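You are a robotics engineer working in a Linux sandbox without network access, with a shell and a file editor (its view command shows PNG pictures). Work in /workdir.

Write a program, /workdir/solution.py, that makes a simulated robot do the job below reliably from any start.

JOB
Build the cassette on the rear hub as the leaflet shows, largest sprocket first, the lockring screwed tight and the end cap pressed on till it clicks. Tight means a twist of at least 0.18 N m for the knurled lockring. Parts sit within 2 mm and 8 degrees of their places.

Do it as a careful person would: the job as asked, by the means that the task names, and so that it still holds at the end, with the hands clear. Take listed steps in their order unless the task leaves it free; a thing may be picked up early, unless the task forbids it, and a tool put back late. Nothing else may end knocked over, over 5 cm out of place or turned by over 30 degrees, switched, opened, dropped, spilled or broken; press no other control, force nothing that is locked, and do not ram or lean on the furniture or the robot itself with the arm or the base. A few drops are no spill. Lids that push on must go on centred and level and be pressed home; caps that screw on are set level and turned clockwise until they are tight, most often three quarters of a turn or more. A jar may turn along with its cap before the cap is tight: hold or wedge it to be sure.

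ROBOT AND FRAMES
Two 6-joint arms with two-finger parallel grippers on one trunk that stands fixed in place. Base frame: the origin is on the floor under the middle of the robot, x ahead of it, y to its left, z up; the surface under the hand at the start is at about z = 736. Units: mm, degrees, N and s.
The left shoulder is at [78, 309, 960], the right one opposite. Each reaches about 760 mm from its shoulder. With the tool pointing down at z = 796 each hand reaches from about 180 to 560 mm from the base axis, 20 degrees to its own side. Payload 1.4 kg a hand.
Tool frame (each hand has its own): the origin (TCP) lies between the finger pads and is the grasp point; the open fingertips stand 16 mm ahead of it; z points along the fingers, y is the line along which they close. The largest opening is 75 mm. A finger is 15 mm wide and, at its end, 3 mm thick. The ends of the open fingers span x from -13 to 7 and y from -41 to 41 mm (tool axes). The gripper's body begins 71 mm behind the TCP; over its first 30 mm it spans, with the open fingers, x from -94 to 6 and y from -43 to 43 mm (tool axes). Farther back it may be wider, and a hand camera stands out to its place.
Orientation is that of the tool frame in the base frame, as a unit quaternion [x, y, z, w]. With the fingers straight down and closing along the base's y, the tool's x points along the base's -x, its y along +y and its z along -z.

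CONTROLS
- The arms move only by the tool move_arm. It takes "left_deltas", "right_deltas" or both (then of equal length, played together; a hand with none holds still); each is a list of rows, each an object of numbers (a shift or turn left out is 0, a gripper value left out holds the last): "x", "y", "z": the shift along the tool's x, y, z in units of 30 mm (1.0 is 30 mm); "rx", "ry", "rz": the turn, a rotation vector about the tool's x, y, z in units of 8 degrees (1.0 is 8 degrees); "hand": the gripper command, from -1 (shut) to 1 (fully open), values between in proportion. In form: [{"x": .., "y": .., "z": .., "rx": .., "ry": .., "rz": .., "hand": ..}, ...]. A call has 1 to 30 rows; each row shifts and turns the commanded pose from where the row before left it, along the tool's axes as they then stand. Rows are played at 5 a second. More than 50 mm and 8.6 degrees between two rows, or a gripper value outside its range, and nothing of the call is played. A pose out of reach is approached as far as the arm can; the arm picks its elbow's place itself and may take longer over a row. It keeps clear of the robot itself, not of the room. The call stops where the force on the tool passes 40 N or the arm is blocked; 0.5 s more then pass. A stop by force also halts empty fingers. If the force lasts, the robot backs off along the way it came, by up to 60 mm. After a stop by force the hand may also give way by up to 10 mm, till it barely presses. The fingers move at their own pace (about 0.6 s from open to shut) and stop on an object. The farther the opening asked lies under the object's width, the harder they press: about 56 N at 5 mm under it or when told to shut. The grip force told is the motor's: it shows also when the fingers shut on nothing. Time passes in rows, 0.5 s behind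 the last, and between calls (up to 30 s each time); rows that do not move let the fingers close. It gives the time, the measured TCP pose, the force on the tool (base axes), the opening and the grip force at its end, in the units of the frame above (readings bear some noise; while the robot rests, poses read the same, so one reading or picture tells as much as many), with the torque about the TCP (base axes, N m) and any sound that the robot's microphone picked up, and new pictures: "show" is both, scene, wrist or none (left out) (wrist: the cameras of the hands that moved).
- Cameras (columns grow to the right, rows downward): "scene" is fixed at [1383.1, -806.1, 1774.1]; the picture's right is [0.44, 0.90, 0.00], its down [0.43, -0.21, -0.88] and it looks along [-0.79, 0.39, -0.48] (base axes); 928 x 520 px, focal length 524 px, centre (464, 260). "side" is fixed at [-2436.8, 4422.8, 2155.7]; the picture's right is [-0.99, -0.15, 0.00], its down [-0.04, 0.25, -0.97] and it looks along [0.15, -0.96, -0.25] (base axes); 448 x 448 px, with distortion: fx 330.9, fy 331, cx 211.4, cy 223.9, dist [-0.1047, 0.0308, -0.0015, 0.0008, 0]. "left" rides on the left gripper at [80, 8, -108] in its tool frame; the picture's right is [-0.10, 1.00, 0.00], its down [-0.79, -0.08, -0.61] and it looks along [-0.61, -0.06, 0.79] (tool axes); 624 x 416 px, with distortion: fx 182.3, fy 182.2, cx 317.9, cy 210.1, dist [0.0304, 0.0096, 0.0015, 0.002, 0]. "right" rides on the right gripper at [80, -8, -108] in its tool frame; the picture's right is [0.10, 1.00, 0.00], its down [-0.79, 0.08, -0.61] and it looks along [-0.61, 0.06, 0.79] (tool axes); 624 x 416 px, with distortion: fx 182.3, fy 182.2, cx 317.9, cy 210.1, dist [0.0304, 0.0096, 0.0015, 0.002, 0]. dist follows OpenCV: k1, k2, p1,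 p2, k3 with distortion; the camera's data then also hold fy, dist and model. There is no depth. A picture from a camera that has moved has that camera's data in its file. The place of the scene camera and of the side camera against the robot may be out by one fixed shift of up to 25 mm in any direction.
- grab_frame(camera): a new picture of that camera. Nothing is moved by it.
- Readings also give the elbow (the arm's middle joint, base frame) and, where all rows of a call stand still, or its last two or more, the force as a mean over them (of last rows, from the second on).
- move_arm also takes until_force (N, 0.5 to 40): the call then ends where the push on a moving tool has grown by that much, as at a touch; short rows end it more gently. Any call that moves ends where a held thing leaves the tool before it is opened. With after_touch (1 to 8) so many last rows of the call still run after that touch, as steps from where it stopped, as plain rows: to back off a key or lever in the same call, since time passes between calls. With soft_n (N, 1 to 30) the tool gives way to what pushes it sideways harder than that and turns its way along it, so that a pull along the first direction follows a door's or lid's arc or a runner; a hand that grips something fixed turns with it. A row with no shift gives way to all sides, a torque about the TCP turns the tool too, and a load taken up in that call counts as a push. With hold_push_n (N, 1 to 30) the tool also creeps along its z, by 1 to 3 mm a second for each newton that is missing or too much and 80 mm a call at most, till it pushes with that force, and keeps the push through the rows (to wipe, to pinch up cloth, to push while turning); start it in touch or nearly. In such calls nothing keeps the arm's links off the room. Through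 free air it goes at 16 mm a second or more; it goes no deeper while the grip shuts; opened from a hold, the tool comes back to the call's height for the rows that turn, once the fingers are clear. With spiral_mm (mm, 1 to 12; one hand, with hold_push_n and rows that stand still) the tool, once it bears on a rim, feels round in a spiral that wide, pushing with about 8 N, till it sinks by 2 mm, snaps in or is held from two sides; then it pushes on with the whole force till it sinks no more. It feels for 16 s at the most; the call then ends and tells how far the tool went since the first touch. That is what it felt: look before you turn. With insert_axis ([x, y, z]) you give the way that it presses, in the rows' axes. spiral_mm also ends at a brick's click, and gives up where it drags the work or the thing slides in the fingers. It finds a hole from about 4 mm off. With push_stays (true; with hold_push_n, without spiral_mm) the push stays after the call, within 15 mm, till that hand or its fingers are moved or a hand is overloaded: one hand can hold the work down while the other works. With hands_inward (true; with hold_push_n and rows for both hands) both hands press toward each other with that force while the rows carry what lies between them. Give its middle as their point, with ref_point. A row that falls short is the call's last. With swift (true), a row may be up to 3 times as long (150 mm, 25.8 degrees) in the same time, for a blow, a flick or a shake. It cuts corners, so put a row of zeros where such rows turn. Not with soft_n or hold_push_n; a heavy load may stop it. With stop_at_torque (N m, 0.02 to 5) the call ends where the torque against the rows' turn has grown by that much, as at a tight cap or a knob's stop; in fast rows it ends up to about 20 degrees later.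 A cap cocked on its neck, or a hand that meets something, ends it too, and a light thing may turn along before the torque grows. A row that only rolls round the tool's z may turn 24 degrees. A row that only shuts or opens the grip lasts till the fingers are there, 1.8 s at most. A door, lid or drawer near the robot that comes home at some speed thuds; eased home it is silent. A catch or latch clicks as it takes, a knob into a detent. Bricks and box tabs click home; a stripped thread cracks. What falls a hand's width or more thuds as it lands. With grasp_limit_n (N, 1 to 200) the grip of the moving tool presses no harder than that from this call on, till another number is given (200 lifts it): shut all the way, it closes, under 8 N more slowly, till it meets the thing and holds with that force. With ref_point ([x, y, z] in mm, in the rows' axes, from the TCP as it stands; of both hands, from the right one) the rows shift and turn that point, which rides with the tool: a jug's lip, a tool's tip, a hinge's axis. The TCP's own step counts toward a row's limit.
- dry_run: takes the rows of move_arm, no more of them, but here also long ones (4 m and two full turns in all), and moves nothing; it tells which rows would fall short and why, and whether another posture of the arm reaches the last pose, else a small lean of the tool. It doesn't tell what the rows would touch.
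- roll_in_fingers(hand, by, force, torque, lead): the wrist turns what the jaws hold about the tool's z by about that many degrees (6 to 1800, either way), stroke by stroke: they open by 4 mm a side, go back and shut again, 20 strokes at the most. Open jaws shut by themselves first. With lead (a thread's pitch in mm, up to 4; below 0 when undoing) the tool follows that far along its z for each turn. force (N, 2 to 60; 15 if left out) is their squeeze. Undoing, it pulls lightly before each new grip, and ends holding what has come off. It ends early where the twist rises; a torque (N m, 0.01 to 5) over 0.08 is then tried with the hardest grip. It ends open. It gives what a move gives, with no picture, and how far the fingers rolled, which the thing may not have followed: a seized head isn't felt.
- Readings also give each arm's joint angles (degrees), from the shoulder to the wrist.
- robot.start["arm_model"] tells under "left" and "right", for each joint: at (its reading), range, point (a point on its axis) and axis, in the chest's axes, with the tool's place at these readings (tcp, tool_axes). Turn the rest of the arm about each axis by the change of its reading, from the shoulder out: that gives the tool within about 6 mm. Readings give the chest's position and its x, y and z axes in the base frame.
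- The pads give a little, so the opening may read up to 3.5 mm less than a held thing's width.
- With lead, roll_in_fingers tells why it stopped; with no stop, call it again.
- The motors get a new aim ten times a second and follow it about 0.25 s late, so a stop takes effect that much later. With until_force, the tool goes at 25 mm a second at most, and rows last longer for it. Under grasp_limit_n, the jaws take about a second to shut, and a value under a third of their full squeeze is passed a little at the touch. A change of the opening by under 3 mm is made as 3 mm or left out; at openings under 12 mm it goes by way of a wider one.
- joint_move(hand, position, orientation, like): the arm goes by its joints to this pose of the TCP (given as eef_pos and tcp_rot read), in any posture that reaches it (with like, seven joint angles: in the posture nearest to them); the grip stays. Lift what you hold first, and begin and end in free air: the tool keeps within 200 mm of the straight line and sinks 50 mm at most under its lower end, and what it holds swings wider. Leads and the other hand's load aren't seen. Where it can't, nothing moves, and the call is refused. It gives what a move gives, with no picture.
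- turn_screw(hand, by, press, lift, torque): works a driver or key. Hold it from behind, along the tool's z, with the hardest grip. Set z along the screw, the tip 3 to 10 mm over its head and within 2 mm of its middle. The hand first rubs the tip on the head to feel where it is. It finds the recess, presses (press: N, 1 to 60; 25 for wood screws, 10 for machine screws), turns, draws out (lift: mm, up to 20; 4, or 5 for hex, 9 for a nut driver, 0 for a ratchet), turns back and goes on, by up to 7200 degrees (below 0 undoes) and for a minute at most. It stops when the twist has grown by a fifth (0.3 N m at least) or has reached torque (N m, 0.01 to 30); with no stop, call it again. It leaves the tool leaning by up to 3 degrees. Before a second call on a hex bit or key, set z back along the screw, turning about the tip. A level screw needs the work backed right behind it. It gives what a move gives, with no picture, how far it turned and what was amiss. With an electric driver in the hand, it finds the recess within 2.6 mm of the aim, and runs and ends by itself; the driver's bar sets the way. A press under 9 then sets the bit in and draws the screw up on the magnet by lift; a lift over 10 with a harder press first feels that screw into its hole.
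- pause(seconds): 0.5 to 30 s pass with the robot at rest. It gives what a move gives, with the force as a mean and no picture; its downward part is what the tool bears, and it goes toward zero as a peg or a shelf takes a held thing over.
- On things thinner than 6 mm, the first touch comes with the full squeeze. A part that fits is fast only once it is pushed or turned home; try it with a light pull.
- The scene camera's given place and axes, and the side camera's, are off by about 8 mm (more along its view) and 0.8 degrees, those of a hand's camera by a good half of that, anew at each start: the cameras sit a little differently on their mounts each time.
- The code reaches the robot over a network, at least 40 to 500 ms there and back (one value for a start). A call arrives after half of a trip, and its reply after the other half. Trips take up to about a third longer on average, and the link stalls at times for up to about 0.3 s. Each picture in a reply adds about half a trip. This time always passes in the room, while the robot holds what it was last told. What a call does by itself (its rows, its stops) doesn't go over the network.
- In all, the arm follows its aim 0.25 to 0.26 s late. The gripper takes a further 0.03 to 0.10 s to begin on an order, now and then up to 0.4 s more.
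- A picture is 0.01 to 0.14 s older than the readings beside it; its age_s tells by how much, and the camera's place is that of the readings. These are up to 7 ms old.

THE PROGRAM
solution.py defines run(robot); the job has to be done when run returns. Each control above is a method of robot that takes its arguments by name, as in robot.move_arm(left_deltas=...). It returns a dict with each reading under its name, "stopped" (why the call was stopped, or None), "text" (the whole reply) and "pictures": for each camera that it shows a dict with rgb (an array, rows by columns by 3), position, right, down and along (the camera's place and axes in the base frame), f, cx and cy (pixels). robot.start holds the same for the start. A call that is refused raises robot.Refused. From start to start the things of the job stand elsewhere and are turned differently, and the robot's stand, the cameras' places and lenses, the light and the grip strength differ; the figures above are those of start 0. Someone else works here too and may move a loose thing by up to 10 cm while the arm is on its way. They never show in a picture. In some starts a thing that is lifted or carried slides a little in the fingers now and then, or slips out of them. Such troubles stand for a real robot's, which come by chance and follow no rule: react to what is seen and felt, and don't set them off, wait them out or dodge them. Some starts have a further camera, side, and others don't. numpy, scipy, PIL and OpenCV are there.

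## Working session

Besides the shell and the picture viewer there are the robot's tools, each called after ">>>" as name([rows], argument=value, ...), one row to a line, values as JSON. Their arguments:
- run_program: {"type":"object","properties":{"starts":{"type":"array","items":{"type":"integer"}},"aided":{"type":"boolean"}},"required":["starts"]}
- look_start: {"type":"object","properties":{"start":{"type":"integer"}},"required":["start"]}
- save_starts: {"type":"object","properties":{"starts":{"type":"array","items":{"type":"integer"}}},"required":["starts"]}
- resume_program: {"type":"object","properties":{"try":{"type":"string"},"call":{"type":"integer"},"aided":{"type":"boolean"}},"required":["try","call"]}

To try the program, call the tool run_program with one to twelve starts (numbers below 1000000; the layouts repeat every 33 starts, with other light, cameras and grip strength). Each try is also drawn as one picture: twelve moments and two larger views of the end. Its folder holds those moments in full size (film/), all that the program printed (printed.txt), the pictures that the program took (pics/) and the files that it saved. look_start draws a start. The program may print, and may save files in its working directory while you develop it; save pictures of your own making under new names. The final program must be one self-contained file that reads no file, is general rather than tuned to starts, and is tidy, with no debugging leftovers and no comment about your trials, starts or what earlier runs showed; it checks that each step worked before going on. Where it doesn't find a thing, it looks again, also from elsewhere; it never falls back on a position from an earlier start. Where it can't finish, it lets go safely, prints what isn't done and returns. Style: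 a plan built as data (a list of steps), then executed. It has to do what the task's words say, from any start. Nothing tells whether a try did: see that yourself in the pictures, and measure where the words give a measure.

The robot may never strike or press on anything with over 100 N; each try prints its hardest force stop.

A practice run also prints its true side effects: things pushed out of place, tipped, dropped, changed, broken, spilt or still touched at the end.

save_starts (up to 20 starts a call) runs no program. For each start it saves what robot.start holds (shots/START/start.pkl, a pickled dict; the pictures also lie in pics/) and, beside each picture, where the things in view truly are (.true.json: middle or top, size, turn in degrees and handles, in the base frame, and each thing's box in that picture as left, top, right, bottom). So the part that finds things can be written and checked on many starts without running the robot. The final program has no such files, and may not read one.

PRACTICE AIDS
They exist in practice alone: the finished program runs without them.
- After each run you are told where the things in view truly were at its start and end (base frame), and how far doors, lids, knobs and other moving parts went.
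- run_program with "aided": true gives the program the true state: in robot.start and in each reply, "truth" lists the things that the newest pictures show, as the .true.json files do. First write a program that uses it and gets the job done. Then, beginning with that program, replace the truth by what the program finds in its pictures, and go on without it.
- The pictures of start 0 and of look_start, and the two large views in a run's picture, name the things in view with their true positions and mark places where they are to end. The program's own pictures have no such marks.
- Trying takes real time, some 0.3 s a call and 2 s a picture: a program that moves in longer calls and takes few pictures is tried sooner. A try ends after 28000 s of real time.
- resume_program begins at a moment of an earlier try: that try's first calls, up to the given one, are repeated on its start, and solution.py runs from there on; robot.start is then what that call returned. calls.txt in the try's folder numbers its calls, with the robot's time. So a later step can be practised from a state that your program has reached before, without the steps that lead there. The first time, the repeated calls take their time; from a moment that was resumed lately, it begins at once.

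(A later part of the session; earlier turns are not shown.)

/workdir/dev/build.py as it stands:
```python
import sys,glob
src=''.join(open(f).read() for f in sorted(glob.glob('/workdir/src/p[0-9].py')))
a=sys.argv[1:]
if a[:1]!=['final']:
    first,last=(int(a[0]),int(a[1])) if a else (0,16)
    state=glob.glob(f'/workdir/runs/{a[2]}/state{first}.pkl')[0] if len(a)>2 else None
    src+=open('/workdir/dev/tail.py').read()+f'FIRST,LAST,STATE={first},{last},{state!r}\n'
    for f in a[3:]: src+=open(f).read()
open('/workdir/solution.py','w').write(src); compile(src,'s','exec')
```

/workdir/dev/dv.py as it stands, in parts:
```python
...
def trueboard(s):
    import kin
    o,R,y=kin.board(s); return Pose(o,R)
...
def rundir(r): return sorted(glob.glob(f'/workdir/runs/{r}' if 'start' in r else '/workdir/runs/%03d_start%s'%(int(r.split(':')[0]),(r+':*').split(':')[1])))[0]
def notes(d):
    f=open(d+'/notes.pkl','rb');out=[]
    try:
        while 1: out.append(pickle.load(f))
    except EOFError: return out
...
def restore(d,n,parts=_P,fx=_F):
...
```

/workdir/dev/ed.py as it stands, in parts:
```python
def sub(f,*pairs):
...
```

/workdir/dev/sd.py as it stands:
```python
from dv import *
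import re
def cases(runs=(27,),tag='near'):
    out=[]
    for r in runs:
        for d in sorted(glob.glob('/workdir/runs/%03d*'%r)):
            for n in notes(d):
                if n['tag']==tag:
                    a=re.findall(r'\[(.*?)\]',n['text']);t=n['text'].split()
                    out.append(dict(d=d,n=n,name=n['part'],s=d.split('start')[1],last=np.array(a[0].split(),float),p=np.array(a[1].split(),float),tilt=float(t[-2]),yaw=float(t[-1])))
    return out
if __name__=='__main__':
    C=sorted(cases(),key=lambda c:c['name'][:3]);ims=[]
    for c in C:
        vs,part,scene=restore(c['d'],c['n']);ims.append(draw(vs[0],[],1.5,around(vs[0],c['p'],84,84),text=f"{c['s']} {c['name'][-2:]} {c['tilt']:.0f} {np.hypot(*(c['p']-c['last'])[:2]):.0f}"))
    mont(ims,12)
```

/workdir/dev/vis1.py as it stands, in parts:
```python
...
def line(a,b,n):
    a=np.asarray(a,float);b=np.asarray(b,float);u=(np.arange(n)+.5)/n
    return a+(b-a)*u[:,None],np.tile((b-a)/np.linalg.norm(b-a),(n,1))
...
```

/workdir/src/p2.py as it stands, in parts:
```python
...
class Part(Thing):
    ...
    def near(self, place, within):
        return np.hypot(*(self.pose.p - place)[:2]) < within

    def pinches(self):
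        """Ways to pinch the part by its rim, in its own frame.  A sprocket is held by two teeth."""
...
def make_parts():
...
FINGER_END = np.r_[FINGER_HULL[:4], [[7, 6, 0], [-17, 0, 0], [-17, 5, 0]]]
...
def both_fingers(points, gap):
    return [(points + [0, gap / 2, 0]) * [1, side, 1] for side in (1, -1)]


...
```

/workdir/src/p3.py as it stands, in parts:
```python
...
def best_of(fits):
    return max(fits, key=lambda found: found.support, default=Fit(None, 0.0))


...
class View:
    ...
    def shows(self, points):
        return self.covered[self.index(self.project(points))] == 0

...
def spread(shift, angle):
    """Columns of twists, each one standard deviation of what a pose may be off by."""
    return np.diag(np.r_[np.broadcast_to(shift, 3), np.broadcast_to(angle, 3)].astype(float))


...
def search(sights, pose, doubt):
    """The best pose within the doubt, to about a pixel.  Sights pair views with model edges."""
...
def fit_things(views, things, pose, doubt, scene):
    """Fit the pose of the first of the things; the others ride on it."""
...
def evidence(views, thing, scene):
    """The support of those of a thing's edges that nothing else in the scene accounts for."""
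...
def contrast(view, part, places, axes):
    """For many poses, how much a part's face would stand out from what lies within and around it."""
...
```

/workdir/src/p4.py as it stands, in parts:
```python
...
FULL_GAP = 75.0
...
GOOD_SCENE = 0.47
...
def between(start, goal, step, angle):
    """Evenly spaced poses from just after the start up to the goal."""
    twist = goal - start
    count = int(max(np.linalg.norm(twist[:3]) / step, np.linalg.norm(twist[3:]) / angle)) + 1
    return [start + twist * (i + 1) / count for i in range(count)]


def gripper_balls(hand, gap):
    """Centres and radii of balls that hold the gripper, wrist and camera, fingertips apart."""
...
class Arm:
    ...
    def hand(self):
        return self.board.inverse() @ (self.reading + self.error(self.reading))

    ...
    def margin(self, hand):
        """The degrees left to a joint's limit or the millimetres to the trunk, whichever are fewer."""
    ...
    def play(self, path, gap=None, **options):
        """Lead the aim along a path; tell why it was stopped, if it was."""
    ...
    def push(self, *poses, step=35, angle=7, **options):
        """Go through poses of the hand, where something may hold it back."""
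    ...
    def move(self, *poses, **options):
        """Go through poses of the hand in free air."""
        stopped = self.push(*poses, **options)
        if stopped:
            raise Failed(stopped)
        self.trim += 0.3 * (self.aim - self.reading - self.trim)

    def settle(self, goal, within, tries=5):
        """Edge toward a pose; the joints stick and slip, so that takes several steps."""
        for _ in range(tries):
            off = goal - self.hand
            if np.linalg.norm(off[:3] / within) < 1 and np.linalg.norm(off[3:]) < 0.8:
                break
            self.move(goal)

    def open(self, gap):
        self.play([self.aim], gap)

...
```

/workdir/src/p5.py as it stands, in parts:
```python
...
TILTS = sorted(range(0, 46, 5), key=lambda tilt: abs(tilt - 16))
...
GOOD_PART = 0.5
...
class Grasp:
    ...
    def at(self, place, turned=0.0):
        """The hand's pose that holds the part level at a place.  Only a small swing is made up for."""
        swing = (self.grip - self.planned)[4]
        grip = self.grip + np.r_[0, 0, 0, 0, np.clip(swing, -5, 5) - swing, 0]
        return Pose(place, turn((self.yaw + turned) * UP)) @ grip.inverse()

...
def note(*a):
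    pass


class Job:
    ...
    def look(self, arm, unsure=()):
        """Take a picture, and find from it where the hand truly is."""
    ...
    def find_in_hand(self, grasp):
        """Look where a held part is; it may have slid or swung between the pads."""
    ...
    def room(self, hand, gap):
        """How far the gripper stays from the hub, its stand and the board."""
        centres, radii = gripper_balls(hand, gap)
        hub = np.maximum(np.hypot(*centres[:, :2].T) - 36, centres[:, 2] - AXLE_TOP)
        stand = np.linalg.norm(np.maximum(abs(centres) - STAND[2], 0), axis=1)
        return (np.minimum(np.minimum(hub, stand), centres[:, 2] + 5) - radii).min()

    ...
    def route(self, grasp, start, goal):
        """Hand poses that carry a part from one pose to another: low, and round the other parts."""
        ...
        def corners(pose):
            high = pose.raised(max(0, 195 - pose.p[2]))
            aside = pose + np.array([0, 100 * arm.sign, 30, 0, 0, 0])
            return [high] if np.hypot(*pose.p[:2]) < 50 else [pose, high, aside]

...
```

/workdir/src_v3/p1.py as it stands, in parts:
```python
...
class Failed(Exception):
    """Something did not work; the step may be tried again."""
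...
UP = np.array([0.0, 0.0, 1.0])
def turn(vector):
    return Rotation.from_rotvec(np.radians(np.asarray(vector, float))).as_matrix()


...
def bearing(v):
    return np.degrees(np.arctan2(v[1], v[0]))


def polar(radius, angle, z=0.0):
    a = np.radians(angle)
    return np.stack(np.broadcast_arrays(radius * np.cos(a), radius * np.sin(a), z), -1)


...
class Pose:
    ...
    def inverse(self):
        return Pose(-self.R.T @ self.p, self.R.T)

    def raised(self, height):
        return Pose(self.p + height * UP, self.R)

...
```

View /workdir/v/a.png

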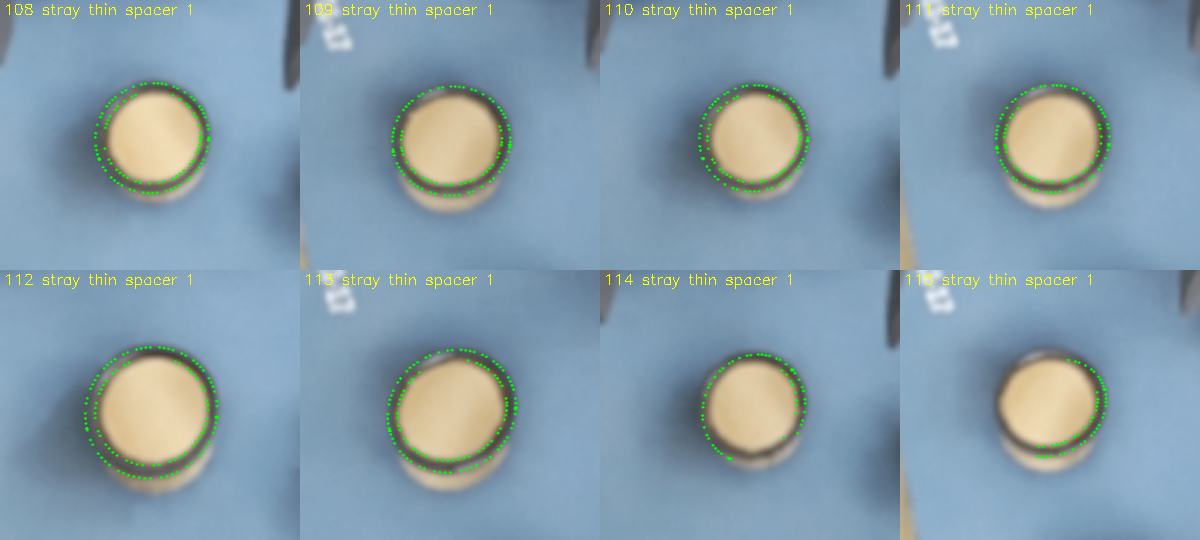

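```bash
cd /workdir/dev && cat > t28.py <<'E'
from dv import *
from multiprocessing import Pool
def one(d):
    out=[]
    for n in notes(d):
        if n['tag']!='onpost': continue
        vs,part,scene=restore(d,n);v=vs[0];P=make_parts()
        for name,p in P.items():
            cur=Pose(*n['poses'][name]);post=Pose(*n['board'])(p.post)
            if np.linalg.norm(post-v.camera.p)>260 or not v.shows(post+polar(25,np.arange(0,360,30))).all(): continue
            present=np.linalg.norm(cur.p-post)<5
            pose=cur if present else Pose(post,p.pose.R)
            sc=[t for t in scene if getattr(t,'name','')!=name]
            f=fit_things([v],[p],pose,spread((1,1,0),(0,0,2*bool(p.teeth))),sc)
            out.append((name[:4],present,f.support,contrast(v,p,f.pose.p[None],f.pose.R[None])[0],name==n['part']))
    return out
if __name__=='__main__':
    R=sum(Pool(8).map(one,sorted(glob.glob('/workdir/runs/026_*'))),[])
    for k in sorted({r[0] for r in R}):
        for pr in (True,False):
            A=np.array([r[2:4] for r in R if r[0]==k and r[1]==pr])
            if len(A): print(k,pr,len(A),'support',np.percentile(A[:,0],[0,5,50,95,100]),'contrast',np.percentile(A[:,1],[0,5,50,95,100]))
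E
OMP_NUM_THREADS=1 python t28.py; nproc
```

```text
end  True 28 support [0.75 0.78 0.81 0.83 0.83] contrast [0.57 0.72 0.75 0.77 0.78]
lock True 34 support [0.64 0.64 0.71 0.78 0.8 ] contrast [0.25 0.41 0.88 0.89 0.9 ]
spro True 109 support [0.55 0.64 0.74 0.8  0.81] contrast [0.   0.   0.18 0.79 0.85]
spro False 53 support [0.14 0.16 0.25 0.36 0.39] contrast [0.   0.   0.05 0.13 0.24]
thic True 12 support [0.69 0.7  0.74 0.76 0.76] contrast [0.33 0.36 0.58 0.74 0.75]
thic False 33 support [0.32 0.37 0.43 0.47 0.47] contrast [0.   0.   0.09 0.18 0.22]
thin True 119 support [0.56 0.62 0.67 0.75 0.8 ] contrast [0.03 0.34 0.62 0.78 0.81]
thin False 66 support [0.38 0.41 0.45 0.5  0.52] contrast [0.   0.   0.1  0.27 0.32]
2
```

```bash
cd /workdir/runs; for s in 21 0 7; do echo "== $s"; grep -n -m1 -B5 -A1 "does not reach" 028_start$s/log.txt | cut -c1-420; done; for s in 35 7; do echo "== $s"; grep -n -m1 -B7 -A1 "board is not where" 028_start$s/log.txt | cut -c1-220; done; grep -n -m1 -B12 -A1 "1 is not where" 028_start89/log.txt | cut -c1-220
```

```text
== 21
89-   c66 t73 r 10r  p[275.1 -39.6 833.5] F[-2.6 -2.0 -0.2] M[-0.03, 0.0, 0.01] g75.1/0  
90-look right #25 0.65 [1.4 -1.0 -1.3 -0.2 -0.4 -0.2]
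91-   c68 t76 r 10r  p[296.4 -262.6 949.0] F[0.2 0.1 0.2] M[-0.03, -0.05, -0.04] g75.1/0  
92-   c69 t79 r 18r  p[317.2 -18.0 947.1] F[-3.3 -2.2 -0.5] M[0.02, -0.04, -0.04] g75.1/0  right hand out of reach, approached as far as the arm can: row 12 (row 12: the arm would meet the other arm; short by 23.0 mm and 7.0 degrees)
93-located sprocket 17 [-120.0 19.6 95.5] 0.15 true [-119.8 17.7 -0.0] 0 -93.22
94:!! the right arm does not reach
95-   c71 t82 r 12r  p[294.0 -261.4 948.1] F[1.9 0.9 1.6] M[-0.01, 0.02, 0.01] g75.1/0  
== 0
170-grasp sprocket 17 left tilt 30
171-route [90.0 245.0 -120.0 20.0]
172-   c134 t186 l 5r  p[407.1 217.2 939.7] F[2.9 -0.6 0.9] M[0.02, -0.05, 0.05] g20.5/0  
173-watch 234.27 (80,240,42,10)
174-   c135 t187 r 15r  p[497.0 -4.7 942.9] F[2.4 2.5 -1.2] M[-0.03, -0.05, 0.02] g19.8/0  right hand out of reach, approached as far as the arm can: row 1 (row 1: the arm can't take that pose from this posture; short by 5.0 mm and 0.0 degrees)
175:!! Failed('the right arm does not reach')
176-!! the right arm does not reach
== 7
122-   c93 t126 l 1r  p[479.6 369.6 780.5] F[-1.3 0.7 -0.2] M[-0.01, 0.0, 0.0] g70.5/56  
123-look left #30 0.66 [-0.3 0.5 -1.2 -0.2 0.3 -0.1]
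124-closed 70.50 72.56 56.10 [0.4 -0.1 -1.2 -0.4 0.3 -0.1]
125-   c95 t128 l 3r  p[480.5 369.1 788.8] F[4.1 -0.2 -1.4] M[0.04, 0.0, 0.0] g70.5/55  
126-   c96 t133 l 27r  p[294.1 83.1 957.2] F[-2.8 1.9 -1.8] M[-0.05, -0.04, 0.04] g70.5/56  left hand out of reach, approached as far as the arm can: row 21 (row 21: the arm would meet the other arm; short by 11.0 mm and 0.0 degrees)
127:!! Failed('the left arm does not reach')
128-!! the left arm does not reach
== 35
1554-   c1240 t1922 l 12r  p[353.8 299.3 959.9] F[2.1 -0.3 -0.8] M[-0.02, -0.01, 0.0] g74.6/0  
1555-   c1241 t1925 l 12r  p[678.6 219.7 885.4] F[-7.4 2.4 0.3] M[0.0, -0.02, -0.04] g74.6/0  
1556-look left #392 0.00 [-0.0 0.0 0.0 0.0 -0.0 -0.0]
1557-   c1243 t1926 r 0r {'seconds': 0.5} p[401.6 -124.2 960.8] F[0.1 0.9 -0.9] M[0.0, 0.03, 0.03] g74.6/0  
1558-look left #393 0.00 [-0.0 0.0 0.0 0.0 -0.0 -0.0]
1559-   c1245 t1928 r 0r {'seconds': 0.5} p[401.6 -124.2 960.8] F[0.3 0.8 -1.0] M[-0.03, 0.03, 0.02] g74.6/0  
1560-located thin spacer 5 [323.9 102.8 1.7] 9.24 true [-104.4 -115.3 12.4] 0 -67.67
1561:!! the board is not where it was
1562-   c1247 t1932 l 12r  p[350.8 302.0 958.1] F[2.6 -0.5 0.4] M[0.01, -0.03, 0.03] g74.6/0  
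== 7
1474-   c1166 t1794 l 1r  p[437.3 184.1 782.5] F[-1.7 0.4 1.1] M[-0.01, 0.05, -0.02] g63.0/0  
1475-   c1167 t1795 l 5r  p[437.4 183.9 776.8] F[-3.9 2.7 11.4] M[-0.21, 0.25, -0.08] g62.9/0  
1476-   c1168 t1797 l 1r  p[440.6 182.0 777.3] F[-0.8 -0.3 4.9] M[-0.06, 0.12, 0.01] g50.2/56  
1477-look left #361 0.46 [0.6 -0.6 1.0 -0.3 -0.3 0.0]
1478-   c1170 t1799 r 0r {'seconds': 0.5} p[307.4 -145.8 959.8] F[1.4 2.1 0.1] M[0.0, -0.06, -0.05] g19.7/0  
1479-look left #362 0.47 [0.5 -0.6 1.0 -0.3 -0.2 0.0]
1480-   c1172 t1800 r 0r {'seconds': 0.5} p[307.4 -145.8 959.8] F[1.1 2.1 1.0] M[0.0, -0.05, -0.03] g19.7/0  
1481:!! Failed('the board is not where it was')
1482-!! the board is not where it was
144-   c107 t128 r 8r  p[387.6 -91.5 846.4] F[-3.3 -1.7 0.9] M[-0.02, -0.04, 0.05] g74.6/0  
145-look right #39 0.71 [0.4 -1.1 -0.2 0.2 -0.1 0.3]
146-   c109 t131 r 8r  p[415.1 -238.8 967.0] F[1.6 0.7 0.4] M[-0.02, 0.03, -0.01] g74.6/0  
147-   c110 t134 r 10r  p[422.8 -87.9 850.7] F[1.6 0.6 1.3] M[0.0, 0.05, -0.02] g74.6/0  
148-look right #40 0.69 [-0.9 0.6 0.2 -0.3 0.4 -0.3]
149-   c112 t137 r 10r  p[421.7 -239.0 964.9] F[1.3 0.7 -1.8] M[-0.02, -0.01, 0.05] g74.6/0  
150-stray thin spacer 1 (#39,#40) [-95.5 -65.0 0.3] (0.69,0.69,0.70,0.70) [-95.3 -64.8 -0.0] 0.51
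151-located thin spacer 1 [-95.3 -64.8 -0.0] 0.51 true [-95.8 -64.9 0.4] 0 -85.82
152-grasp thin spacer 1 right tilt 20
153-   c114 t143 r 8r  p[424.4 -86.2 827.8] F[-1.2 -1.3 0.5] M[-0.05, 0.03, -0.03] g50.6/0  
154-look right #41 0.66 [0.4 -0.0 0.2 0.2 -0.2 0.1]
155-onpost thin spacer 1 (#41) 0.04 [-0.2 -2.6 0.0 0.0 0.0 0.0]
156:!! Failed('the thin spacer 1 is not where it was')
157-!! the thin spacer 1 is not where it was
```

```bash
cd /workdir/runs; grep -h -o "out of reach.*" 02[4-8]_start*/log.txt | sed 's/[0-9.]\+/N/g' | cut -c1-150 | sort | uniq -c; grep -c "out of reach" 02[4-8]_start*/log.txt | grep -v ":0"; sed -n 150,176p 028_start0/log.txt | cut -c1-330; sed -n 108,127p 028_start7/log.txt | cut -c1-200 | grep -E "grasp|route|watch|r [0-9]+r"
```

```text
      4 out of reach, approached as far as the arm can: row N (row N: joint N at its end (N is at the shoulder); short by N mm and N degrees)
      3 out of reach, approached as far as the arm can: row N (row N: the arm can't take that pose from this posture; short by N mm and N degrees)
      7 out of reach, approached as far as the arm can: row N (row N: the arm would meet the other arm; short by N mm and N degrees)
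026_start23/log.txt:1
026_start26/log.txt:1
027_start21/log.txt:1
028_start0/log.txt:2
028_start21/log.txt:5
028_start7/log.txt:4
   c121 t170 r 4r  p[497.2 -4.0 904.6] F[-7.3 -4.6 -1.2] M[0.06, 0.0, 0.02] g39.8/56  
look right #37 0.66 [0.4 -0.9 0.9 -0.0 0.0 -0.1]
look left #38 0.73 [-0.1 -0.0 0.0 0.0 -0.0 -0.0]
held thick spacer (#37,#38) (0.50,0.49,0.58,0.46) 0 [-2.2 -1.8 139.0 0.7 -1.3] -0.00 slip [0.5 -0.0 0.3 0.0 -0.0 0.0]
entry 1 [-2.2 -1.8 139.0] 1.53 139.00
   c124 t176 r 21r  p[497.6 -3.9 901.0] F[3.1 3.7 0.8] M[-0.05, 0.03, 0.0] g39.8/56  
look right #39 0.66 [-0.1 -0.0 -0.9 -0.0 0.1 0.0]
look left #40 0.73 [0.0 -0.0 -0.0 0.0 0.0 -0.0]
held thick spacer (#39,#40) (0.45,0.45,0.57,0.45) 2 [0.2 0.1 132.3 -2.0 2.6] -0.00 slip [-1.5 -0.0 3.3 0.0 4.2 0.0]
entry 2 [0.2 0.1 132.3] 3.28 139.00
   c127 t179 r 7r {'until_force': 15} p[497.4 -4.3 881.3] F[-1.7 -0.5 1.2] M[-0.04, 0.0, 0.0] g39.8/56  
   c128 t180 r 1r  p[498.1 -4.5 879.2] F[2.6 2.3 0.5] M[-0.05, 0.03, -0.02] g50.8/0  
   c129 t181 r 5r  p[499.0 -3.9 944.7] F[-2.7 -1.1 0.2] M[-0.01, -0.06, -0.04] g50.8/0  right hand out of reach, approached as far as the arm can: row 4 (row 4: the arm can't take that pose from this posture; short by 8.0 mm and 0.0 degrees)
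look left #41 0.72 [0.1 0.1 0.1 -0.0 0.0 -0.0]
look right #42 0.68 [-4.4 -3.1 -3.2 0.0 0.2 -0.3]
   c132 t183 r 0r {'seconds': 0.5} p[499.0 -3.9 944.7] F[-1.9 -0.7 0.1] M[0.01, -0.04, 0.04] g50.8/0  
look right #43 0.68 [-4.4 -3.0 -3.2 0.0 0.3 -0.3]
seated thick spacer (#41,#43) 0.56 [0.5 -0.5 -0.5 0.0 0.2 -0.0]
done thick spacer
== step 1 sprocket 17 after call 133 cpu 23
grasp sprocket 17 left tilt 30
route [90.0 245.0 -120.0 20.0]
   c134 t186 l 5r  p[407.1 217.2 939.7] F[2.9 -0.6 0.9] M[0.02, -0.05, 0.05] g20.5/0  
watch 234.27 (80,240,42,10)
   c135 t187 r 15r  p[497.0 -4.7 942.9] F[2.4 2.5 -1.2] M[-0.03, -0.05, 0.02] g19.8/0  right hand out of reach, approached as far as the arm can: row 1 (row 1: the arm can't take that pose from this posture; short by 5.0 mm and 0.0 degrees)
!! Failed('the right arm does not reach')
!! the right arm does not reach
route [-120.0 65.0 -120.0 20.0]
watch 245.25 (40,240,42,40)
   c83 t115 r 6r  p[373.1 -65.5 958.2] F[-1.5 -3.8 -1.0] M[-0.01, 0.07, 0.04] g19.7/0  
```

```bash
cd /workdir/runs; grep -h -B3 "out of reach" 026_start2[36]/log.txt 027_start21/log.txt | cut -c1-270; grep -h "out of reach" 028_start7/log.txt 028_start21/log.txt | cut -c1-50,120-270; cd ../dev; cat > t29.py <<'E'
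from dv import *
d=rundir('28:7');N=notes(d);st=pickle.load(open(d+'/state1.pkl','rb'))
n=[n for n in N if n['views'][0][0]==30][0];H={k:Pose(*v[:2]) for k,v in n['hands'].items()}
m=[n for n in N if n['tag']=='held' and n['part']=='sprocket 17'][0];L=Pose(*m['hands']['left'][:2])
b=st['arms'][0][0];B=Pose(b[:3],turn(b[3]*UP));print(b,st['arms'][1][0])
L=Pose(np.array([-120,20,187]),L.R);print(B(L.p),B(H['right'].p),L.R,H['right'].R)
a,ra=gripper_balls(L,80);c,rc=gripper_balls(H['right'],20)
D=np.linalg.norm(a[:,None]-c,axis=2)-ra[:,None]-rc;print(D.min(),np.unravel_index(D.argmin(),D.shape))
E
python t29.py
```

```text
entry 0 [0.4 -0.1 136.5] 139.00
   c55 t55 r 7r {'until_force': 15} p[405.4 74.5 881.7] F[4.5 4.8 3.0] M[0.01, 0.06, -0.02] g39.8/54  
   c56 t56 r 1r  p[405.1 73.8 880.6] F[-1.5 -0.1 -0.8] M[0.0, -0.06, -0.03] g50.7/0  
   c57 t58 r 5r  p[402.7 73.0 945.0] F[-3.1 -3.5 -0.5] M[-0.02, -0.06, 0.03] g50.7/0  right hand out of reach, approached as far as the arm can: row 4 (row 4: joint 4 at its end (1 is at the shoulder); short by 5.0 mm and 0.0 degrees)
--
   c649 t728 l 1r  p[390.0 80.2 909.7] F[1.9 0.0 4.2] M[-0.07, 0.1, 0.49] g37.1/54  
   c650 t729 l 1r  p[389.9 80.4 909.3] F[-4.8 1.9 0.1] M[0.0, 0.07, 0.51] g37.1/54  
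twists (0.16,0.32,0.35,0.43,0.45) 0.06
   c651 t730 l 1r  p[389.9 80.8 909.5] F[-1.7 1.9 0.3] M[-0.03, 0.0, 0.0] g49.1/0  left hand out of reach, approached as far as the arm can: row 1 (row 1: the arm can't take that pose from this posture; short by 0.0 mm and 3.0 degrees)
--
look right #60 0.69 [-1.8 1.4 0.4 0.2 0.1 -0.2]
   c223 t281 r 9r  p[299.6 -260.8 947.1] F[2.1 0.8 -0.1] M[0.0, 0.01, 0.03] g75.1/0  
far end cap (#59,#60) [90.6 -63.8 41.4] [89.9 -68.6 0.4] 0 8.78
   c224 t283 r 14r  p[489.5 -143.8 946.9] F[4.4 2.5 2.3] M[-0.02, 0.02, -0.04] g75.1/0  right hand out of reach, approached as far as the arm can: row 8 (row 8: joint 4 at its end (1 is at the shoulder); short by 16.0 mm and 2.0 degrees)
   c96 t133 l 27r  p[294.1 83.1 957.2] F[-2.8 1.9 hed as far as the arm can: row 21 (row 21: the arm would meet the other arm; short by 11.0 mm and 0.0 degrees)
   c97 t134 l 3r  p[294.6 82.9 958.1] F[-2.5 1.6 - as far as the arm can: row 1 (row 1: the arm would meet the other arm; short by 4.0 mm and 0.0 degrees)
   c741 t1160 r 4r  p[401.9 70.2 953.1] F[-0.9 -2.hed as far as the arm can: row 4 (row 4: joint 4 at its end (1 is at the shoulder); short by 4.0 mm and 0.0 degrees)
   c966 t1517 r 4r  p[403.9 71.0 947.5] F[-0.8 -2.d as far as the arm can: row 3 (row 3: joint 4 at its end (1 is at the shoulder); short by 6.0 mm and 0.0 degrees)
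   c69 t79 r 18r  p[317.2 -18.0 947.1] F[-3.3 -2.2ched as far as the arm can: row 12 (row 12: the arm would meet the other arm; short by 23.0 mm and 7.0 degrees)
   c80 t93 r 18r  p[315.4 -13.0 946.3] F[-0.7 -1.7hed as far as the arm can: row 12 (row 12: the arm would meet the other arm; short by 19.0 mm and 6.0 degrees)
   c91 t107 r 18r  p[314.8 -11.8 944.8] F[-3.5 -3.ached as far as the arm can: row 12 (row 12: the arm would meet the other arm; short by 19.0 mm and 5.0 degrees)
   c102 t122 r 18r  p[316.4 -12.9 947.1] F[-1.9 -2roached as far as the arm can: row 12 (row 12: the arm would meet the other arm; short by 17.0 mm and 5.0 degrees)
   c1256 t1896 l 18r  p[425.7 -50.9 953.3] F[-4.9 proached as far as the arm can: row 17 (row 17: the arm would meet the other arm; short by 7.0 mm and 0.0 degrees)
[399.45  74.83 755.87   2.42   0.01  -0.5    1.12   0.74  -0.1    1.84] [407.79  70.58 755.43   2.55  -0.04  -0.19   0.8   -0.81   0.69  -1.76]
[278.71  89.74 942.87] [365.15 -64.05 957.82] [[-0.7   0.69  0.19]
 [ 0.67  0.72 -0.18]
 [-0.26  0.01 -0.97]] [[-0.77  0.03  0.64]
 [ 0.02  1.   -0.02]
 [-0.64 -0.01 -0.77]]
23.212304759517735 (np.int64(14), np.int64(3))
```

```bash
cd /workdir/dev; cat ed.py; cat t27.py; cp -r ../src ../src_v4; cat > e40.py <<'E'
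from ed import sub
sub('p1','import itertools\n','import itertools\nimport re\n')
sub('p4',('    def play(self, path','    def push(self'),'''    def play(self, path, gap=None, **options):
        """Lead the aim along a path, past poses just out of reach; tell why it was stopped, if it was."""
        while path:
            rows = []
            for before, pose in zip([self.aim] + path, path[:30]):
                twist = (before.inverse() @ pose - Pose()) / [30, 30, 30, 8, 8, 8]
                rows.append(dict(zip(("x", "y", "z", "rx", "ry", "rz"), twist.tolist())))
            if gap is not None:
                rows[0]["hand"] = min(1.0, float(2 * gap / FULL_GAP - 1))
            reply = self.job.reply = self.job.robot.move_arm(**{f"{self.side}_deltas": rows}, **options)
            self.job.heard += [line for line in reply["text"].splitlines() if line.startswith("heard")]
            if reply["stopped"]:
                self.aim = self.reading
                return reply["stopped"]
            short = re.search(r"out of reach.*?row (\\d+)", reply["text"])
            played = int(short[1]) if short else len(rows)
            self.aim, path = path[played - 1], path[played:]
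            if short:
                wanted, self.aim = self.aim, self.reading + self.trim
                if np.linalg.norm(wanted.p - self.aim.p) > 25:
                    return f"the {self.side} arm does not reach"
                path = path and between(self.aim, path[0], 35, 7) + path[1:]
        return None

''',
'''class Arm:
''','''def between_grippers(hand, gap, others):
    """The distance from a gripper to the nearest of other balls."""
    (centres, radii), (other_centres, other_radii) = gripper_balls(hand, gap), others
    return (np.linalg.norm(centres[:, None] - other_centres, axis=2) - radii[:, None] - other_radii).min()


class Arm:
''')
E
python e40.py; grep -h -A4 "out of reach" ../runs/026_start23/log.txt ../runs/028_start7/log.txt | cut -c1-130 | tail -32
```

```text
def sub(f,*pairs):
    f='/workdir/src/'+f+'.py' if '/' not in f else f; s=open(f).read()
    for a,b in zip(pairs[::2],pairs[1::2]):
        if isinstance(a,tuple):
            i=s.index(a[0]); j=s.index(a[1],i+1) if a[1] else len(s); s=s[:i]+b+s[j:]
        else:
            assert s.count(a)==1,(s.count(a),a); s=s.replace(a,b)
    open(f,'w').write(s)
from sd import *
import kin,dv
class R: pass
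log=[];dv.note=lambda *a: log.append(a)
def one(x):
    s,n,p,Rm,sup=x
    r=R();r.start=pickle.load(open(f'/workdir/shots/0/start.pkl','rb'));job=Job(r);o,_,y=kin.board(int(s))
    for a in job.arms: a.belief[:4]=(*o,y);a.mount=readpose(r.start,a.side).inverse()@picpose(r.start["pictures"][a.side])
    part=job.parts[n];part.pose=Pose(p,Rm)
    for st in PLAN:
        if st.part==n: break
        q=job.parts[st.part];q.pose=Pose(job.top*UP);job.top+=q.height*q.flat;job.built.append(q)
    def th(g): job.g=g;job.pick=part.pose@g.grip.inverse()
    job.take_hold=th
    class Done(Exception): pass
    def carry(g,r): raise Done
    job.carry=carry;t=time.time()
    try:
        if part.flat: job.tidy(part)
        else: th(job.plan_grasp(part,3.5,FREEHUB_TOP*UP));job.route_to(job.g,FREEHUB_TOP*UP);raise Done
    except Done:
        k=job.pick;return f"{s} {n[:1]}{n[-2:]} l{part.pose.lean:.0f} {job.g.arm.side[0]}{log[-2][4] if log[-1][0]=='route' else ''} r{np.degrees(np.arcsin(k.R[2,1])):.0f} {time.time()-t:.0f}s" if part.pose.lean>5 or time.time()-t>3 else f"{log[-2][4]}"
    except Failed as e: return f"{s} {n} {p.round()} l{part.pose.lean:.0f} {bearing(Rm[:,2]):.0f} FAIL {str(e)[10:15]} {time.time()-t:.0f}s"
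from multiprocessing import Pool
print(*Pool(2).map(one,pickle.load(open('/tmp/poses.pkl','rb'))),sep=' | ')
   c57 t58 r 5r  p[402.7 73.0 945.0] F[-3.1 -3.5 -0.5] M[-0.02, -0.06, 0.03] g50.7/0  right hand out of reach, approached as far a
!! Failed('the right arm does not reach')
!! the right arm does not reach
   c58 t60 r 9r  p[311.4 -145.8 959.2] F[2.6 2.1 1.9] M[0.04, 0.03, -0.01] g50.7/0  
   c59 t62 l 5r  p[304.1 280.6 957.7] F[0.7 -0.8 -0.3] M[-0.01, -0.03, 0.03] g20.3/0  
--
   c96 t133 l 27r  p[294.1 83.1 957.2] F[-2.8 1.9 -1.8] M[-0.05, -0.04, 0.04] g70.5/56  left hand out of reach, approached as far 
!! Failed('the left arm does not reach')
!! the left arm does not reach
route [-55.0 110.0 -120.0 65.0]
   c97 t134 l 3r  p[294.6 82.9 958.1] F[-2.5 1.6 -2.0] M[0.0, -0.01, 0.05] g70.5/56  left hand out of reach, approached as far as 
   c98 t139 l 21r  p[482.8 373.2 810.0] F[-4.6 -1.5 -0.2] M[0.05, -0.07, -0.01] g70.5/56  
look left #31 0.65 [0.2 -1.3 1.0 0.2 -0.5 -0.2]
   c100 t141 l 3r  p[480.2 374.7 797.3] F[0.8 -0.7 1.5] M[0.02, 0.04, 0.05] g70.5/56  
   c101 t142 l 1r  p[479.9 374.7 795.2] F[2.9 0.1 -1.1] M[0.0, 0.08, 0.0] g70.5/56  
--
   c741 t1160 r 4r  p[401.9 70.2 953.1] F[-0.9 -2.7 0.1] M[0.01, -0.01, 0.01] g51.5/0  right hand out of reach, approached as far 
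look left #232 0.64 [0.0 -0.0 0.2 -0.0 0.0 0.0]
look right #233 0.71 [-0.4 0.1 0.5 0.0 -0.0 -0.0]
seated thin spacer 3 (#232,#233) 0.63 [0.5 0.4 -0.6 0.1 0.2 0.0]
done thin spacer 3
--
   c966 t1517 r 4r  p[403.9 71.0 947.5] F[-0.8 -2.6 0.1] M[0.08, 0.0, 0.02] g50.7/0  right hand out of reach, approached as far as
look left #302 0.64 [0.0 0.0 0.2 -0.0 0.0 0.0]
look right #303 0.68 [0.3 -1.0 0.8 0.1 -0.1 -0.1]
seated thin spacer 4 (#302,#303) 0.61 [0.4 0.3 -0.7 0.2 0.3 -0.0]
done thin spacer 4
```

```bash
cd /workdir/dev; cat > e41.py <<'E'
from ed import sub
sub('p4',('def between_grippers','class Arm'),'''def distance_to(balls, hand, gap):
    """How far a gripper stays from some balls."""
    centres, radii = gripper_balls(hand, gap)
    return (np.linalg.norm(centres[:, None] - balls[0], axis=2) - radii[:, None] - balls[1]).min()


''',
'''def gripper_balls(''','''def along(way):
    """Poses a few centimetres apart, on a way that is given by its corners."""
    return [pose for a, b in zip(way, way[1:]) for pose in between(a, b, 25, 20)]


def gripper_balls(''')
sub('p3','''        score *= (places[:, 2] > part''','''        score *= (abs(places[:, :2]) < [200, 400]).all(1)
        score *= (places[:, 2] > part''')
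sub('p5',
'''            if support > GOOD_SCENE and np.linalg.norm(seen.p - hand.p) < limit:
''','''            surprise = np.linalg.norm(seen.p - hand.p)
            if support > GOOD_SCENE - 0.07 * (surprise < 2.5) and surprise < limit:
''',
'''            if arm.margin(pose) > 15 and self.room(pose, FULL_GAP) > 15:
''','''            if min(arm.margin(pose), self.room(pose, FULL_GAP), self.apart(arm, pose)) > 15:
''',
'''        guesses = [guess, Pose(part.post)]
''','''        guesses = [guess]
''',
'''        found = best_of(fits)
        # A sprocket''','''        # On its post a part's edges lie too near those of the post to count as evidence.
        if np.linalg.norm(part.post - place) < 120:
            on_post = fit_things(views, [part], Pose(part.post, guess.R), spread((1, 1, 0), (0, 0, 10)), self.scene)
            fits += [on_post] * (on_post.support > GOOD_PART + 0.05)
        found = best_of(fits)
        # A sprocket''',
'''        part.pose = found.pose
        note("stray"''','''        note("stray"''',
'''                return
            part.pose = last
''','''                return
''',
'''    def finger_room(''','''    def apart(self, arm, hand):
        """How much farther a hand stays from the other one than the robot demands."""
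        other = self.other(arm)
        return distance_to(gripper_balls(other.hand, other.gap), hand, arm.gap) - 22

    def finger_room(''',
'''both_fingers(FINGER_END, grasp.width) + both''','''both_fingers(FINGER_END, grasp.width + 2) + both''',
'''self.room(pick, pinch.width + 10) > 10 * demand)''','''self.room(pick, pinch.width + 10) > 18 * demand - 8)''',
'''            passed = (pose for a, b in zip(hands, hands[1:]) for pose in between(a, b, 40, 20))
            if all(self.room(pose, grasp.width) > room and grasp.arm.margin(pose) > margin for pose in passed):
''','''            if all(self.room(pose, grasp.width) > room and grasp.arm.margin(pose) > margin for pose in along(hands)):
''',
'''        balls = [gripper_balls(hand, gap) for hand in hands]
        centres, radii = (np.concatenate(column) for column in zip(*balls))
        first = bearing(-hands[0].R[:, 0])
''','''        balls = [np.concatenate(column) for column in zip(*(gripper_balls(hand, gap) for hand in along(way)))]
        first = bearing(-way[-1].R[:, 0])
''',
'def watch(self, eye, hands, gap):','def watch(self, eye, way, gap):',
'''            own, own_radii = gripper_balls(pose, 20)
            apart = np.linalg.norm(own[:, None] - centres, axis=2) - own_radii[:, None] - radii
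            if apart.min() > 22 and self.room(pose, 20) > 25 and eye.margin(pose) > 12:
''','''            if distance_to(balls, pose, 20) > 24 and self.room(pose, 20) > 25 and eye.margin(pose) > 12:
''',
'''            passed = [pose for a, b in zip(way, way[1:]) for pose in between(a, b, 20, 20)]
            return sum(0.1 + max(0, 8 - self.room(pose, max(arm.gap, gap or 0)), -arm.margin(pose)) for pose in passed)
''','''            return sum(0.1 - min(0, self.room(pose, widest) - 8, arm.margin(pose), self.apart(arm, pose))
                       for pose in along(way))
        widest = max(arm.gap, gap or 0)
''',
'route[::-1] + [route[-1].raised(-70)]','route + [route[-1].raised(-70)]',
'''        for _ in range(4):
            arm.move(pick.raised(press), step=4)
            arm.settle(pick.raised(press), 0.9)
            if press:
                arm.push(pick.raised(-press), step=2)
            arm.open(0)
''','''        for roll in (0, 0, 1.5, -1.5):
            arm.move(pick.raised(press), step=4)
            arm.settle(pick.raised(press), 0.9)
            if press:
                arm.push(pick + np.r_[-2.5 * press * UP, roll * pick.R[:, 0]], step=3)
            arm.open(grasp.width - 10)
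''',
'''            arm.open(0)
            note("regrip"''','''            arm.open(grasp.width - 10)
            note("regrip"''',
'''        for height in (16, 5 if part.flat else 12):
            self.look(arm, [part])
            arm.settle(grasp.at(part.post + height * UP), (0.5, 0.5, 1.5))
''','''        for height in (16, 5 if part.flat else 12):
            self.find_in_hand(grasp)
            arm.settle(grasp.at(part.post + height * UP), (0.5, 0.5, 1.5))
''',
'''            if not part.near(part.post, 6):
''','''            if not part.near(part.post, 6) or part.pose.lean > 10:
''')
E
python e41.py; cat tplan2.py; OMP_NUM_THREADS=1 python t27.py
```

```text
from dv import *
class R: pass
log=[];T=[]
import dv; dv.note=lambda *a: log.append(a)
Arm.move=lambda self,*p,**k: None
B=[trueboard(s) for s in range(33)];print('yaw',min(b.yaw for b in B),max(b.yaw for b in B),'z',min(b.p[2] for b in B),max(b.p[2] for b in B))
def one(b):
    r=R();r.start=pickle.load(open(f'/workdir/shots/0/start.pkl','rb'));job=Job(r)
    for a in job.arms: a.belief[:4]=b;a.mount=readpose(r.start,a.side).inverse()@picpose(r.start["pictures"][a.side])
    out=[];fail=[]
    for st in PLAN:
        part=job.parts[st.part];log.clear()
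        try:
            g=job.plan_grasp(part,7,FREEHUB_TOP*UP);over=g.at_hub(AXLE_TOP+24)
            ro=job.route_to(g,FREEHUB_TOP*UP);job.watch(job.other(g.arm),ro[::-1]+[over.raised(-70)],g.width+10)
            out.append((log[0][4],not log[-1][2]))
            if st.part=='lockring': job.plan_turning(part)
        except Failed as e: fail.append(str(e)[10:])
        job.built.append(part)
    return f"{b} {min(o[0] for o in out)}-{max(o[0] for o in out)} X{sum(o[1] for o in out)} {fail or ''}"
from multiprocessing import Pool
print(*Pool().map(one,[(x,y,z,w) for x,y,z in((496,127,743),(496,127,762),(500,155,750),(520,140,750),(540,100,745),(560,0,745),(520,-120,745),(345,100,762),(360,-100,762)) for w in(-6,7)]),sep="\n")
0 eap l7 r30 r-4 0s | 20 | 35 | 45 | 48 end cap [-54. -75.  10.] l84 45 FAIL take  0s | 35 | 25 | 45 | 40 | 13 lng l7 r20 r-1 0s | 18 lockring [  -9. -103.   12.] l37 89 FAIL take  0s | 21 lng l6 r15 r0 0s | 23 lng l35 r25 r-10 0s | 39 lng l38 r30 r24 0s | 45 | 35 | 7 lng l31 r25 r22 0s | 30 | 30 | 0 s11 l26 l20 r-0 0s | 30 | 13 sprocket 16 [ 1. 78. 13.] l21 89 FAIL take  0s | 13 s13 l20 l35 r10 0s | 13 s11 l19 l45 r6 0s | 5 | 18 s17 l13 l20 r2 0s | 5 | 5 | 5 | 21 s11 l27 l20 r-2 0s | 5 | 23 s15 l19 l15 r-4 0s | 20 | 5 | 39 s12 l17 l15 r-7 0s | 39 sprocket 16 [59. 42. 13.] l22 -1 FAIL take  0s | 15 | 20 | 48 s17 l16 l15 r2 0s | 30 | 57 sprocket 16 [-122.   23.    0.] l0 55 FAIL carry 1s | 57 s14 l22 l15 r1 0s | 5 | 7 s17 l13 l15 r-6 0s | 20 | 5 | 25 | 35 | 0 t 2 l28 r45 r-1 0s | 20 | 10 | 10 | 13 t 6 l31 r15 r-1 0s | 10 | 45 | 20 | 10 | 21 thin spacer 6 [ 18. -49.  20.] l0 100 FAIL take  0s | 21 t 2 l22 r10 r-2 0s | 10 | 10 | 10 | 20 | 10 | 10 | 39 t 6 l13 l15 r0 0s | 48 thin spacer 5 [   5. -100.    9.] l46 21 FAIL take  0s | 48 t 3 l25 r25 r-1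 0s | 48 t 2 l12 r45 r10 0s | 15 | 20 | 10 | 5 | 20 | 10 | 89 t 6 l48 l30 r3 0s | 20 | 15
```

```bash
cd /workdir/dev; cat > e42.py <<'E'
from ed import sub
sub('p5',('        room = min([9]','        raise Failed(f"no way to carry'),'''
        def clearance(hand):
            return min(self.room(hand, grasp.width), grasp.arm.margin(hand), 9)
        least = min(clearance(pose @ grasp.grip.inverse()) for pose in (start, goal))
        for leeway, way in itertools.product((1, 9), ways[np.argsort(risk.sum((0, 2)))]):
            hands = [Pose(p, R) @ grasp.grip.inverse() for p, R in zip(way, turns)]
            if all(clearance(hand) > least - leeway for hand in along(hands)):
                note("route", way[1:3, :2])
                return hands
''','''        ends = [pose @ grasp.grip.inverse() for pose in (start, goal)]
''','')
E
python e42.py; sed -i 's/ro\[::-1\]+/ro+/' tplan2.py tplan.py; OMP_NUM_THREADS=1 python t27.py | tr '|' '\n' | grep FAIL;  OMP_NUM_THREADS=1 python tplan2.py; cat tplan.py
```

```text
 48 end cap [-54. -75.  10.] l84 45 FAIL take  0s 
 18 lockring [  -9. -103.   12.] l37 89 FAIL take  0s 
 13 sprocket 16 [ 1. 78. 13.] l21 89 FAIL take  0s 
 39 sprocket 16 [59. 42. 13.] l22 -1 FAIL take  0s 
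 21 thin spacer 6 [ 18. -49.  20.] l0 100 FAIL take  0s 
 48 thin spacer 5 [   5. -100.    9.] l46 21 FAIL take  0s 
yaw -5.960128693459641 6.899083567890657 z 742.5699999999999 761.5699999999999
(496, 127, 743, -6) 15-45 X0 
(496, 127, 743, 7) 15-45 X0 
(496, 127, 762, -6) 15-45 X0 
(496, 127, 762, 7) 15-45 X0 
(500, 155, 750, -6) 15-45 X0 
(500, 155, 750, 7) 15-45 X0 
(520, 140, 750, -6) 15-45 X0 ['take the end cap']
(520, 140, 750, 7) 15-45 X0 ['take the end cap']
(540, 100, 745, -6) 25-45 X0 
(540, 100, 745, 7) 25-45 X0 
(560, 0, 745, -6) 35-40 X0 
(560, 0, 745, 7) 35-40 X0 
(520, -120, 745, -6) 20-45 X0 
(520, -120, 745, 7) 20-45 X0 
(345, 100, 762, -6) 5-45 X0 
(345, 100, 762, 7) 5-20 X1 
(360, -100, 762, -6) 5-20 X2 
(360, -100, 762, 7) 10-30 X0 
from dv import *
class R: pass
log=[];T=[]
import dv; dv.note=lambda *a: log.append(a)
Arm.move=lambda self,*p,**k: None
B=[trueboard(s) for s in range(33)];print('yaw',min(b.yaw for b in B),max(b.yaw for b in B),'z',min(b.p[2] for b in B),max(b.p[2] for b in B))
def one(b):
    r=R();r.start=pickle.load(open(f'/workdir/shots/0/start.pkl','rb'));job=Job(r)
    for a in job.arms: a.belief[:4]=b;a.mount=readpose(r.start,a.side).inverse()@picpose(r.start["pictures"][a.side])
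    out=[];fail=[]
    for st in PLAN:
        part=job.parts[st.part];log.clear()
        try:
            g=job.plan_grasp(part,7,FREEHUB_TOP*UP);over=g.at_hub(AXLE_TOP+24)
            ro=job.route_to(g,FREEHUB_TOP*UP);job.watch(job.other(g.arm),ro+[over.raised(-70)],g.width+10)
            out.append((log[0][4],not log[-1][2]))
            if st.part=='lockring': job.plan_turning(part)
        except Failed as e: fail.append(str(e)[10:])
        job.built.append(part)
    return f"{b} {min(o[0] for o in out)}-{max(o[0] for o in out)} X{sum(o[1] for o in out)} {fail or ''}"
from multiprocessing import Pool
print(*Pool().map(one,[(x,y,z,w) for x,z in((365,760),(450,750),(540,745)) for y in(-120,20,165) for w in(-8,8)]),sep=' | ')
```

```bash
cd /workdir/dev; cat > e43.py <<'E'
from ed import sub
sub('p5','''TILTS = sorted(range(0, 46, 5), key=lambda tilt: abs(tilt - 16))
''','',
'itertools.product(self.arms, TILTS, part.pinches())','itertools.product(self.arms, range(0, 61, 5), part.pinches())',
'''        for demand, (_, arm, pinch, tilt, yaw) in itertools.product((1, 0.3), options):
''','''        upright = [option for option in options if option[3] <= 45]
        for demand, (_, arm, pinch, tilt, yaw) in [*itertools.product((1, 0.3), upright), *itertools.product([0.2], options)]:
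''')
E
python e43.py;  OMP_NUM_THREADS=1 python tplan2.py | grep 520; OMP_NUM_THREADS=1 python t27.py | tr '|' '\n' | grep FAIL; python - <<'E'
from dv import *
S=sorted(int(os.path.basename(p)) for p in glob.glob('/workdir/shots/*'))
o=[]
for s in S:
    try: b=trueboard(s);o.append((s%33,s,int(b.p[0]),int(b.p[1]),round(b.yaw)))
    except Exception as e: pass
import itertools
for k,g in itertools.groupby(sorted(o),key=lambda t:t[0]): print(k,*[f'{t[2]},{t[3]},{t[4]}' for t in g],end=' | ')
E
```

```text
(520, 140, 750, -6) 15-45 X0 
(520, 140, 750, 7) 15-45 X0 
(520, -120, 745, -6) 20-45 X0 
(520, -120, 745, 7) 20-45 X0 
 48 end cap [-54. -75.  10.] l84 45 FAIL take  0s 
 13 sprocket 16 [ 1. 78. 13.] l21 89 FAIL take  0s 
 39 sprocket 16 [59. 42. 13.] l22 -1 FAIL take  0s 
 21 thin spacer 6 [ 18. -49.  20.] l0 100 FAIL take  0s 
 48 thin spacer 5 [   5. -100.    9.] l46 21 FAIL take  0s 
0 502,-6,-4 502,-6,-4 | 1 492,30,-6 492,30,-6 | 2 436,93,7 486,99,7 | 3 441,127,6 441,127,6 441,127,6 | 4 505,-78,-6 505,-78,-6 505,-78,-6 | 5 402,83,4 402,83,4 402,83,4 | 6 421,149,6 371,144,6 421,149,6 371,144,6 371,144,6 | 7 407,73,3 407,73,3 407,73,3 | 8 508,17,-2 507,17,-2 | 9 481,92,6 | 10 489,73,-3 489,73,-3 | 11 474,54,-3 474,54,-3 | 12 436,152,5 436,152,5 436,152,5 386,147,5 | 13 504,-107,-5 504,-107,-5 | 14 480,71,-5 480,71,-5 | 15 495,126,6 495,126,6 495,126,6 495,126,6 495,126,6 495,126,6 495,126,6 | 16 475,43,7 475,43,7 | 17 491,51,-2 491,51,-2 | 18 489,29,-6 489,29,-6 | 19 470,29,3 470,29,3 | 20 462,28,4 462,28,4 | 21 428,-56,-6 428,-56,-6 428,-56,-6 | 22 437,51,6 437,51,6 | 23 409,72,4 516,-20,4 516,-20,4 | 24 525,16,-5 525,16,-5 | 25 492,4,-3 492,4,-3 | 26 394,82,5 394,82,5 394,82,5 497,41,5 | 27 394,47,3 394,47,3 394,47,3 394,47,3 | 28 484,-80,-4 | 29 475,66,-3 475,66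,-3 | 30 509,-67,-3 | 31 476,52,-4 476,52,-4 | 32 476,-23,0 476,-23,0 | 
numpy/_core/fromnumeric.py:3860: RuntimeWarning: Mean of empty slice.
  return _methods._mean(a, axis=axis, dtype=dtype,
numpy/_core/_methods.py:144: RuntimeWarning: invalid value encountered in scalar divide
  ret = ret.dtype.type(ret / rcount)
```

```bash
cd /workdir/dev; python build.py 0 16 && cat x_drop.py x_slip.py >> ../solution.py && echo "SEED=1;P_SLIP=lambda p:0.4 if p.flat else 0.8" >> ../solution.py
```

```text
(no output)
```

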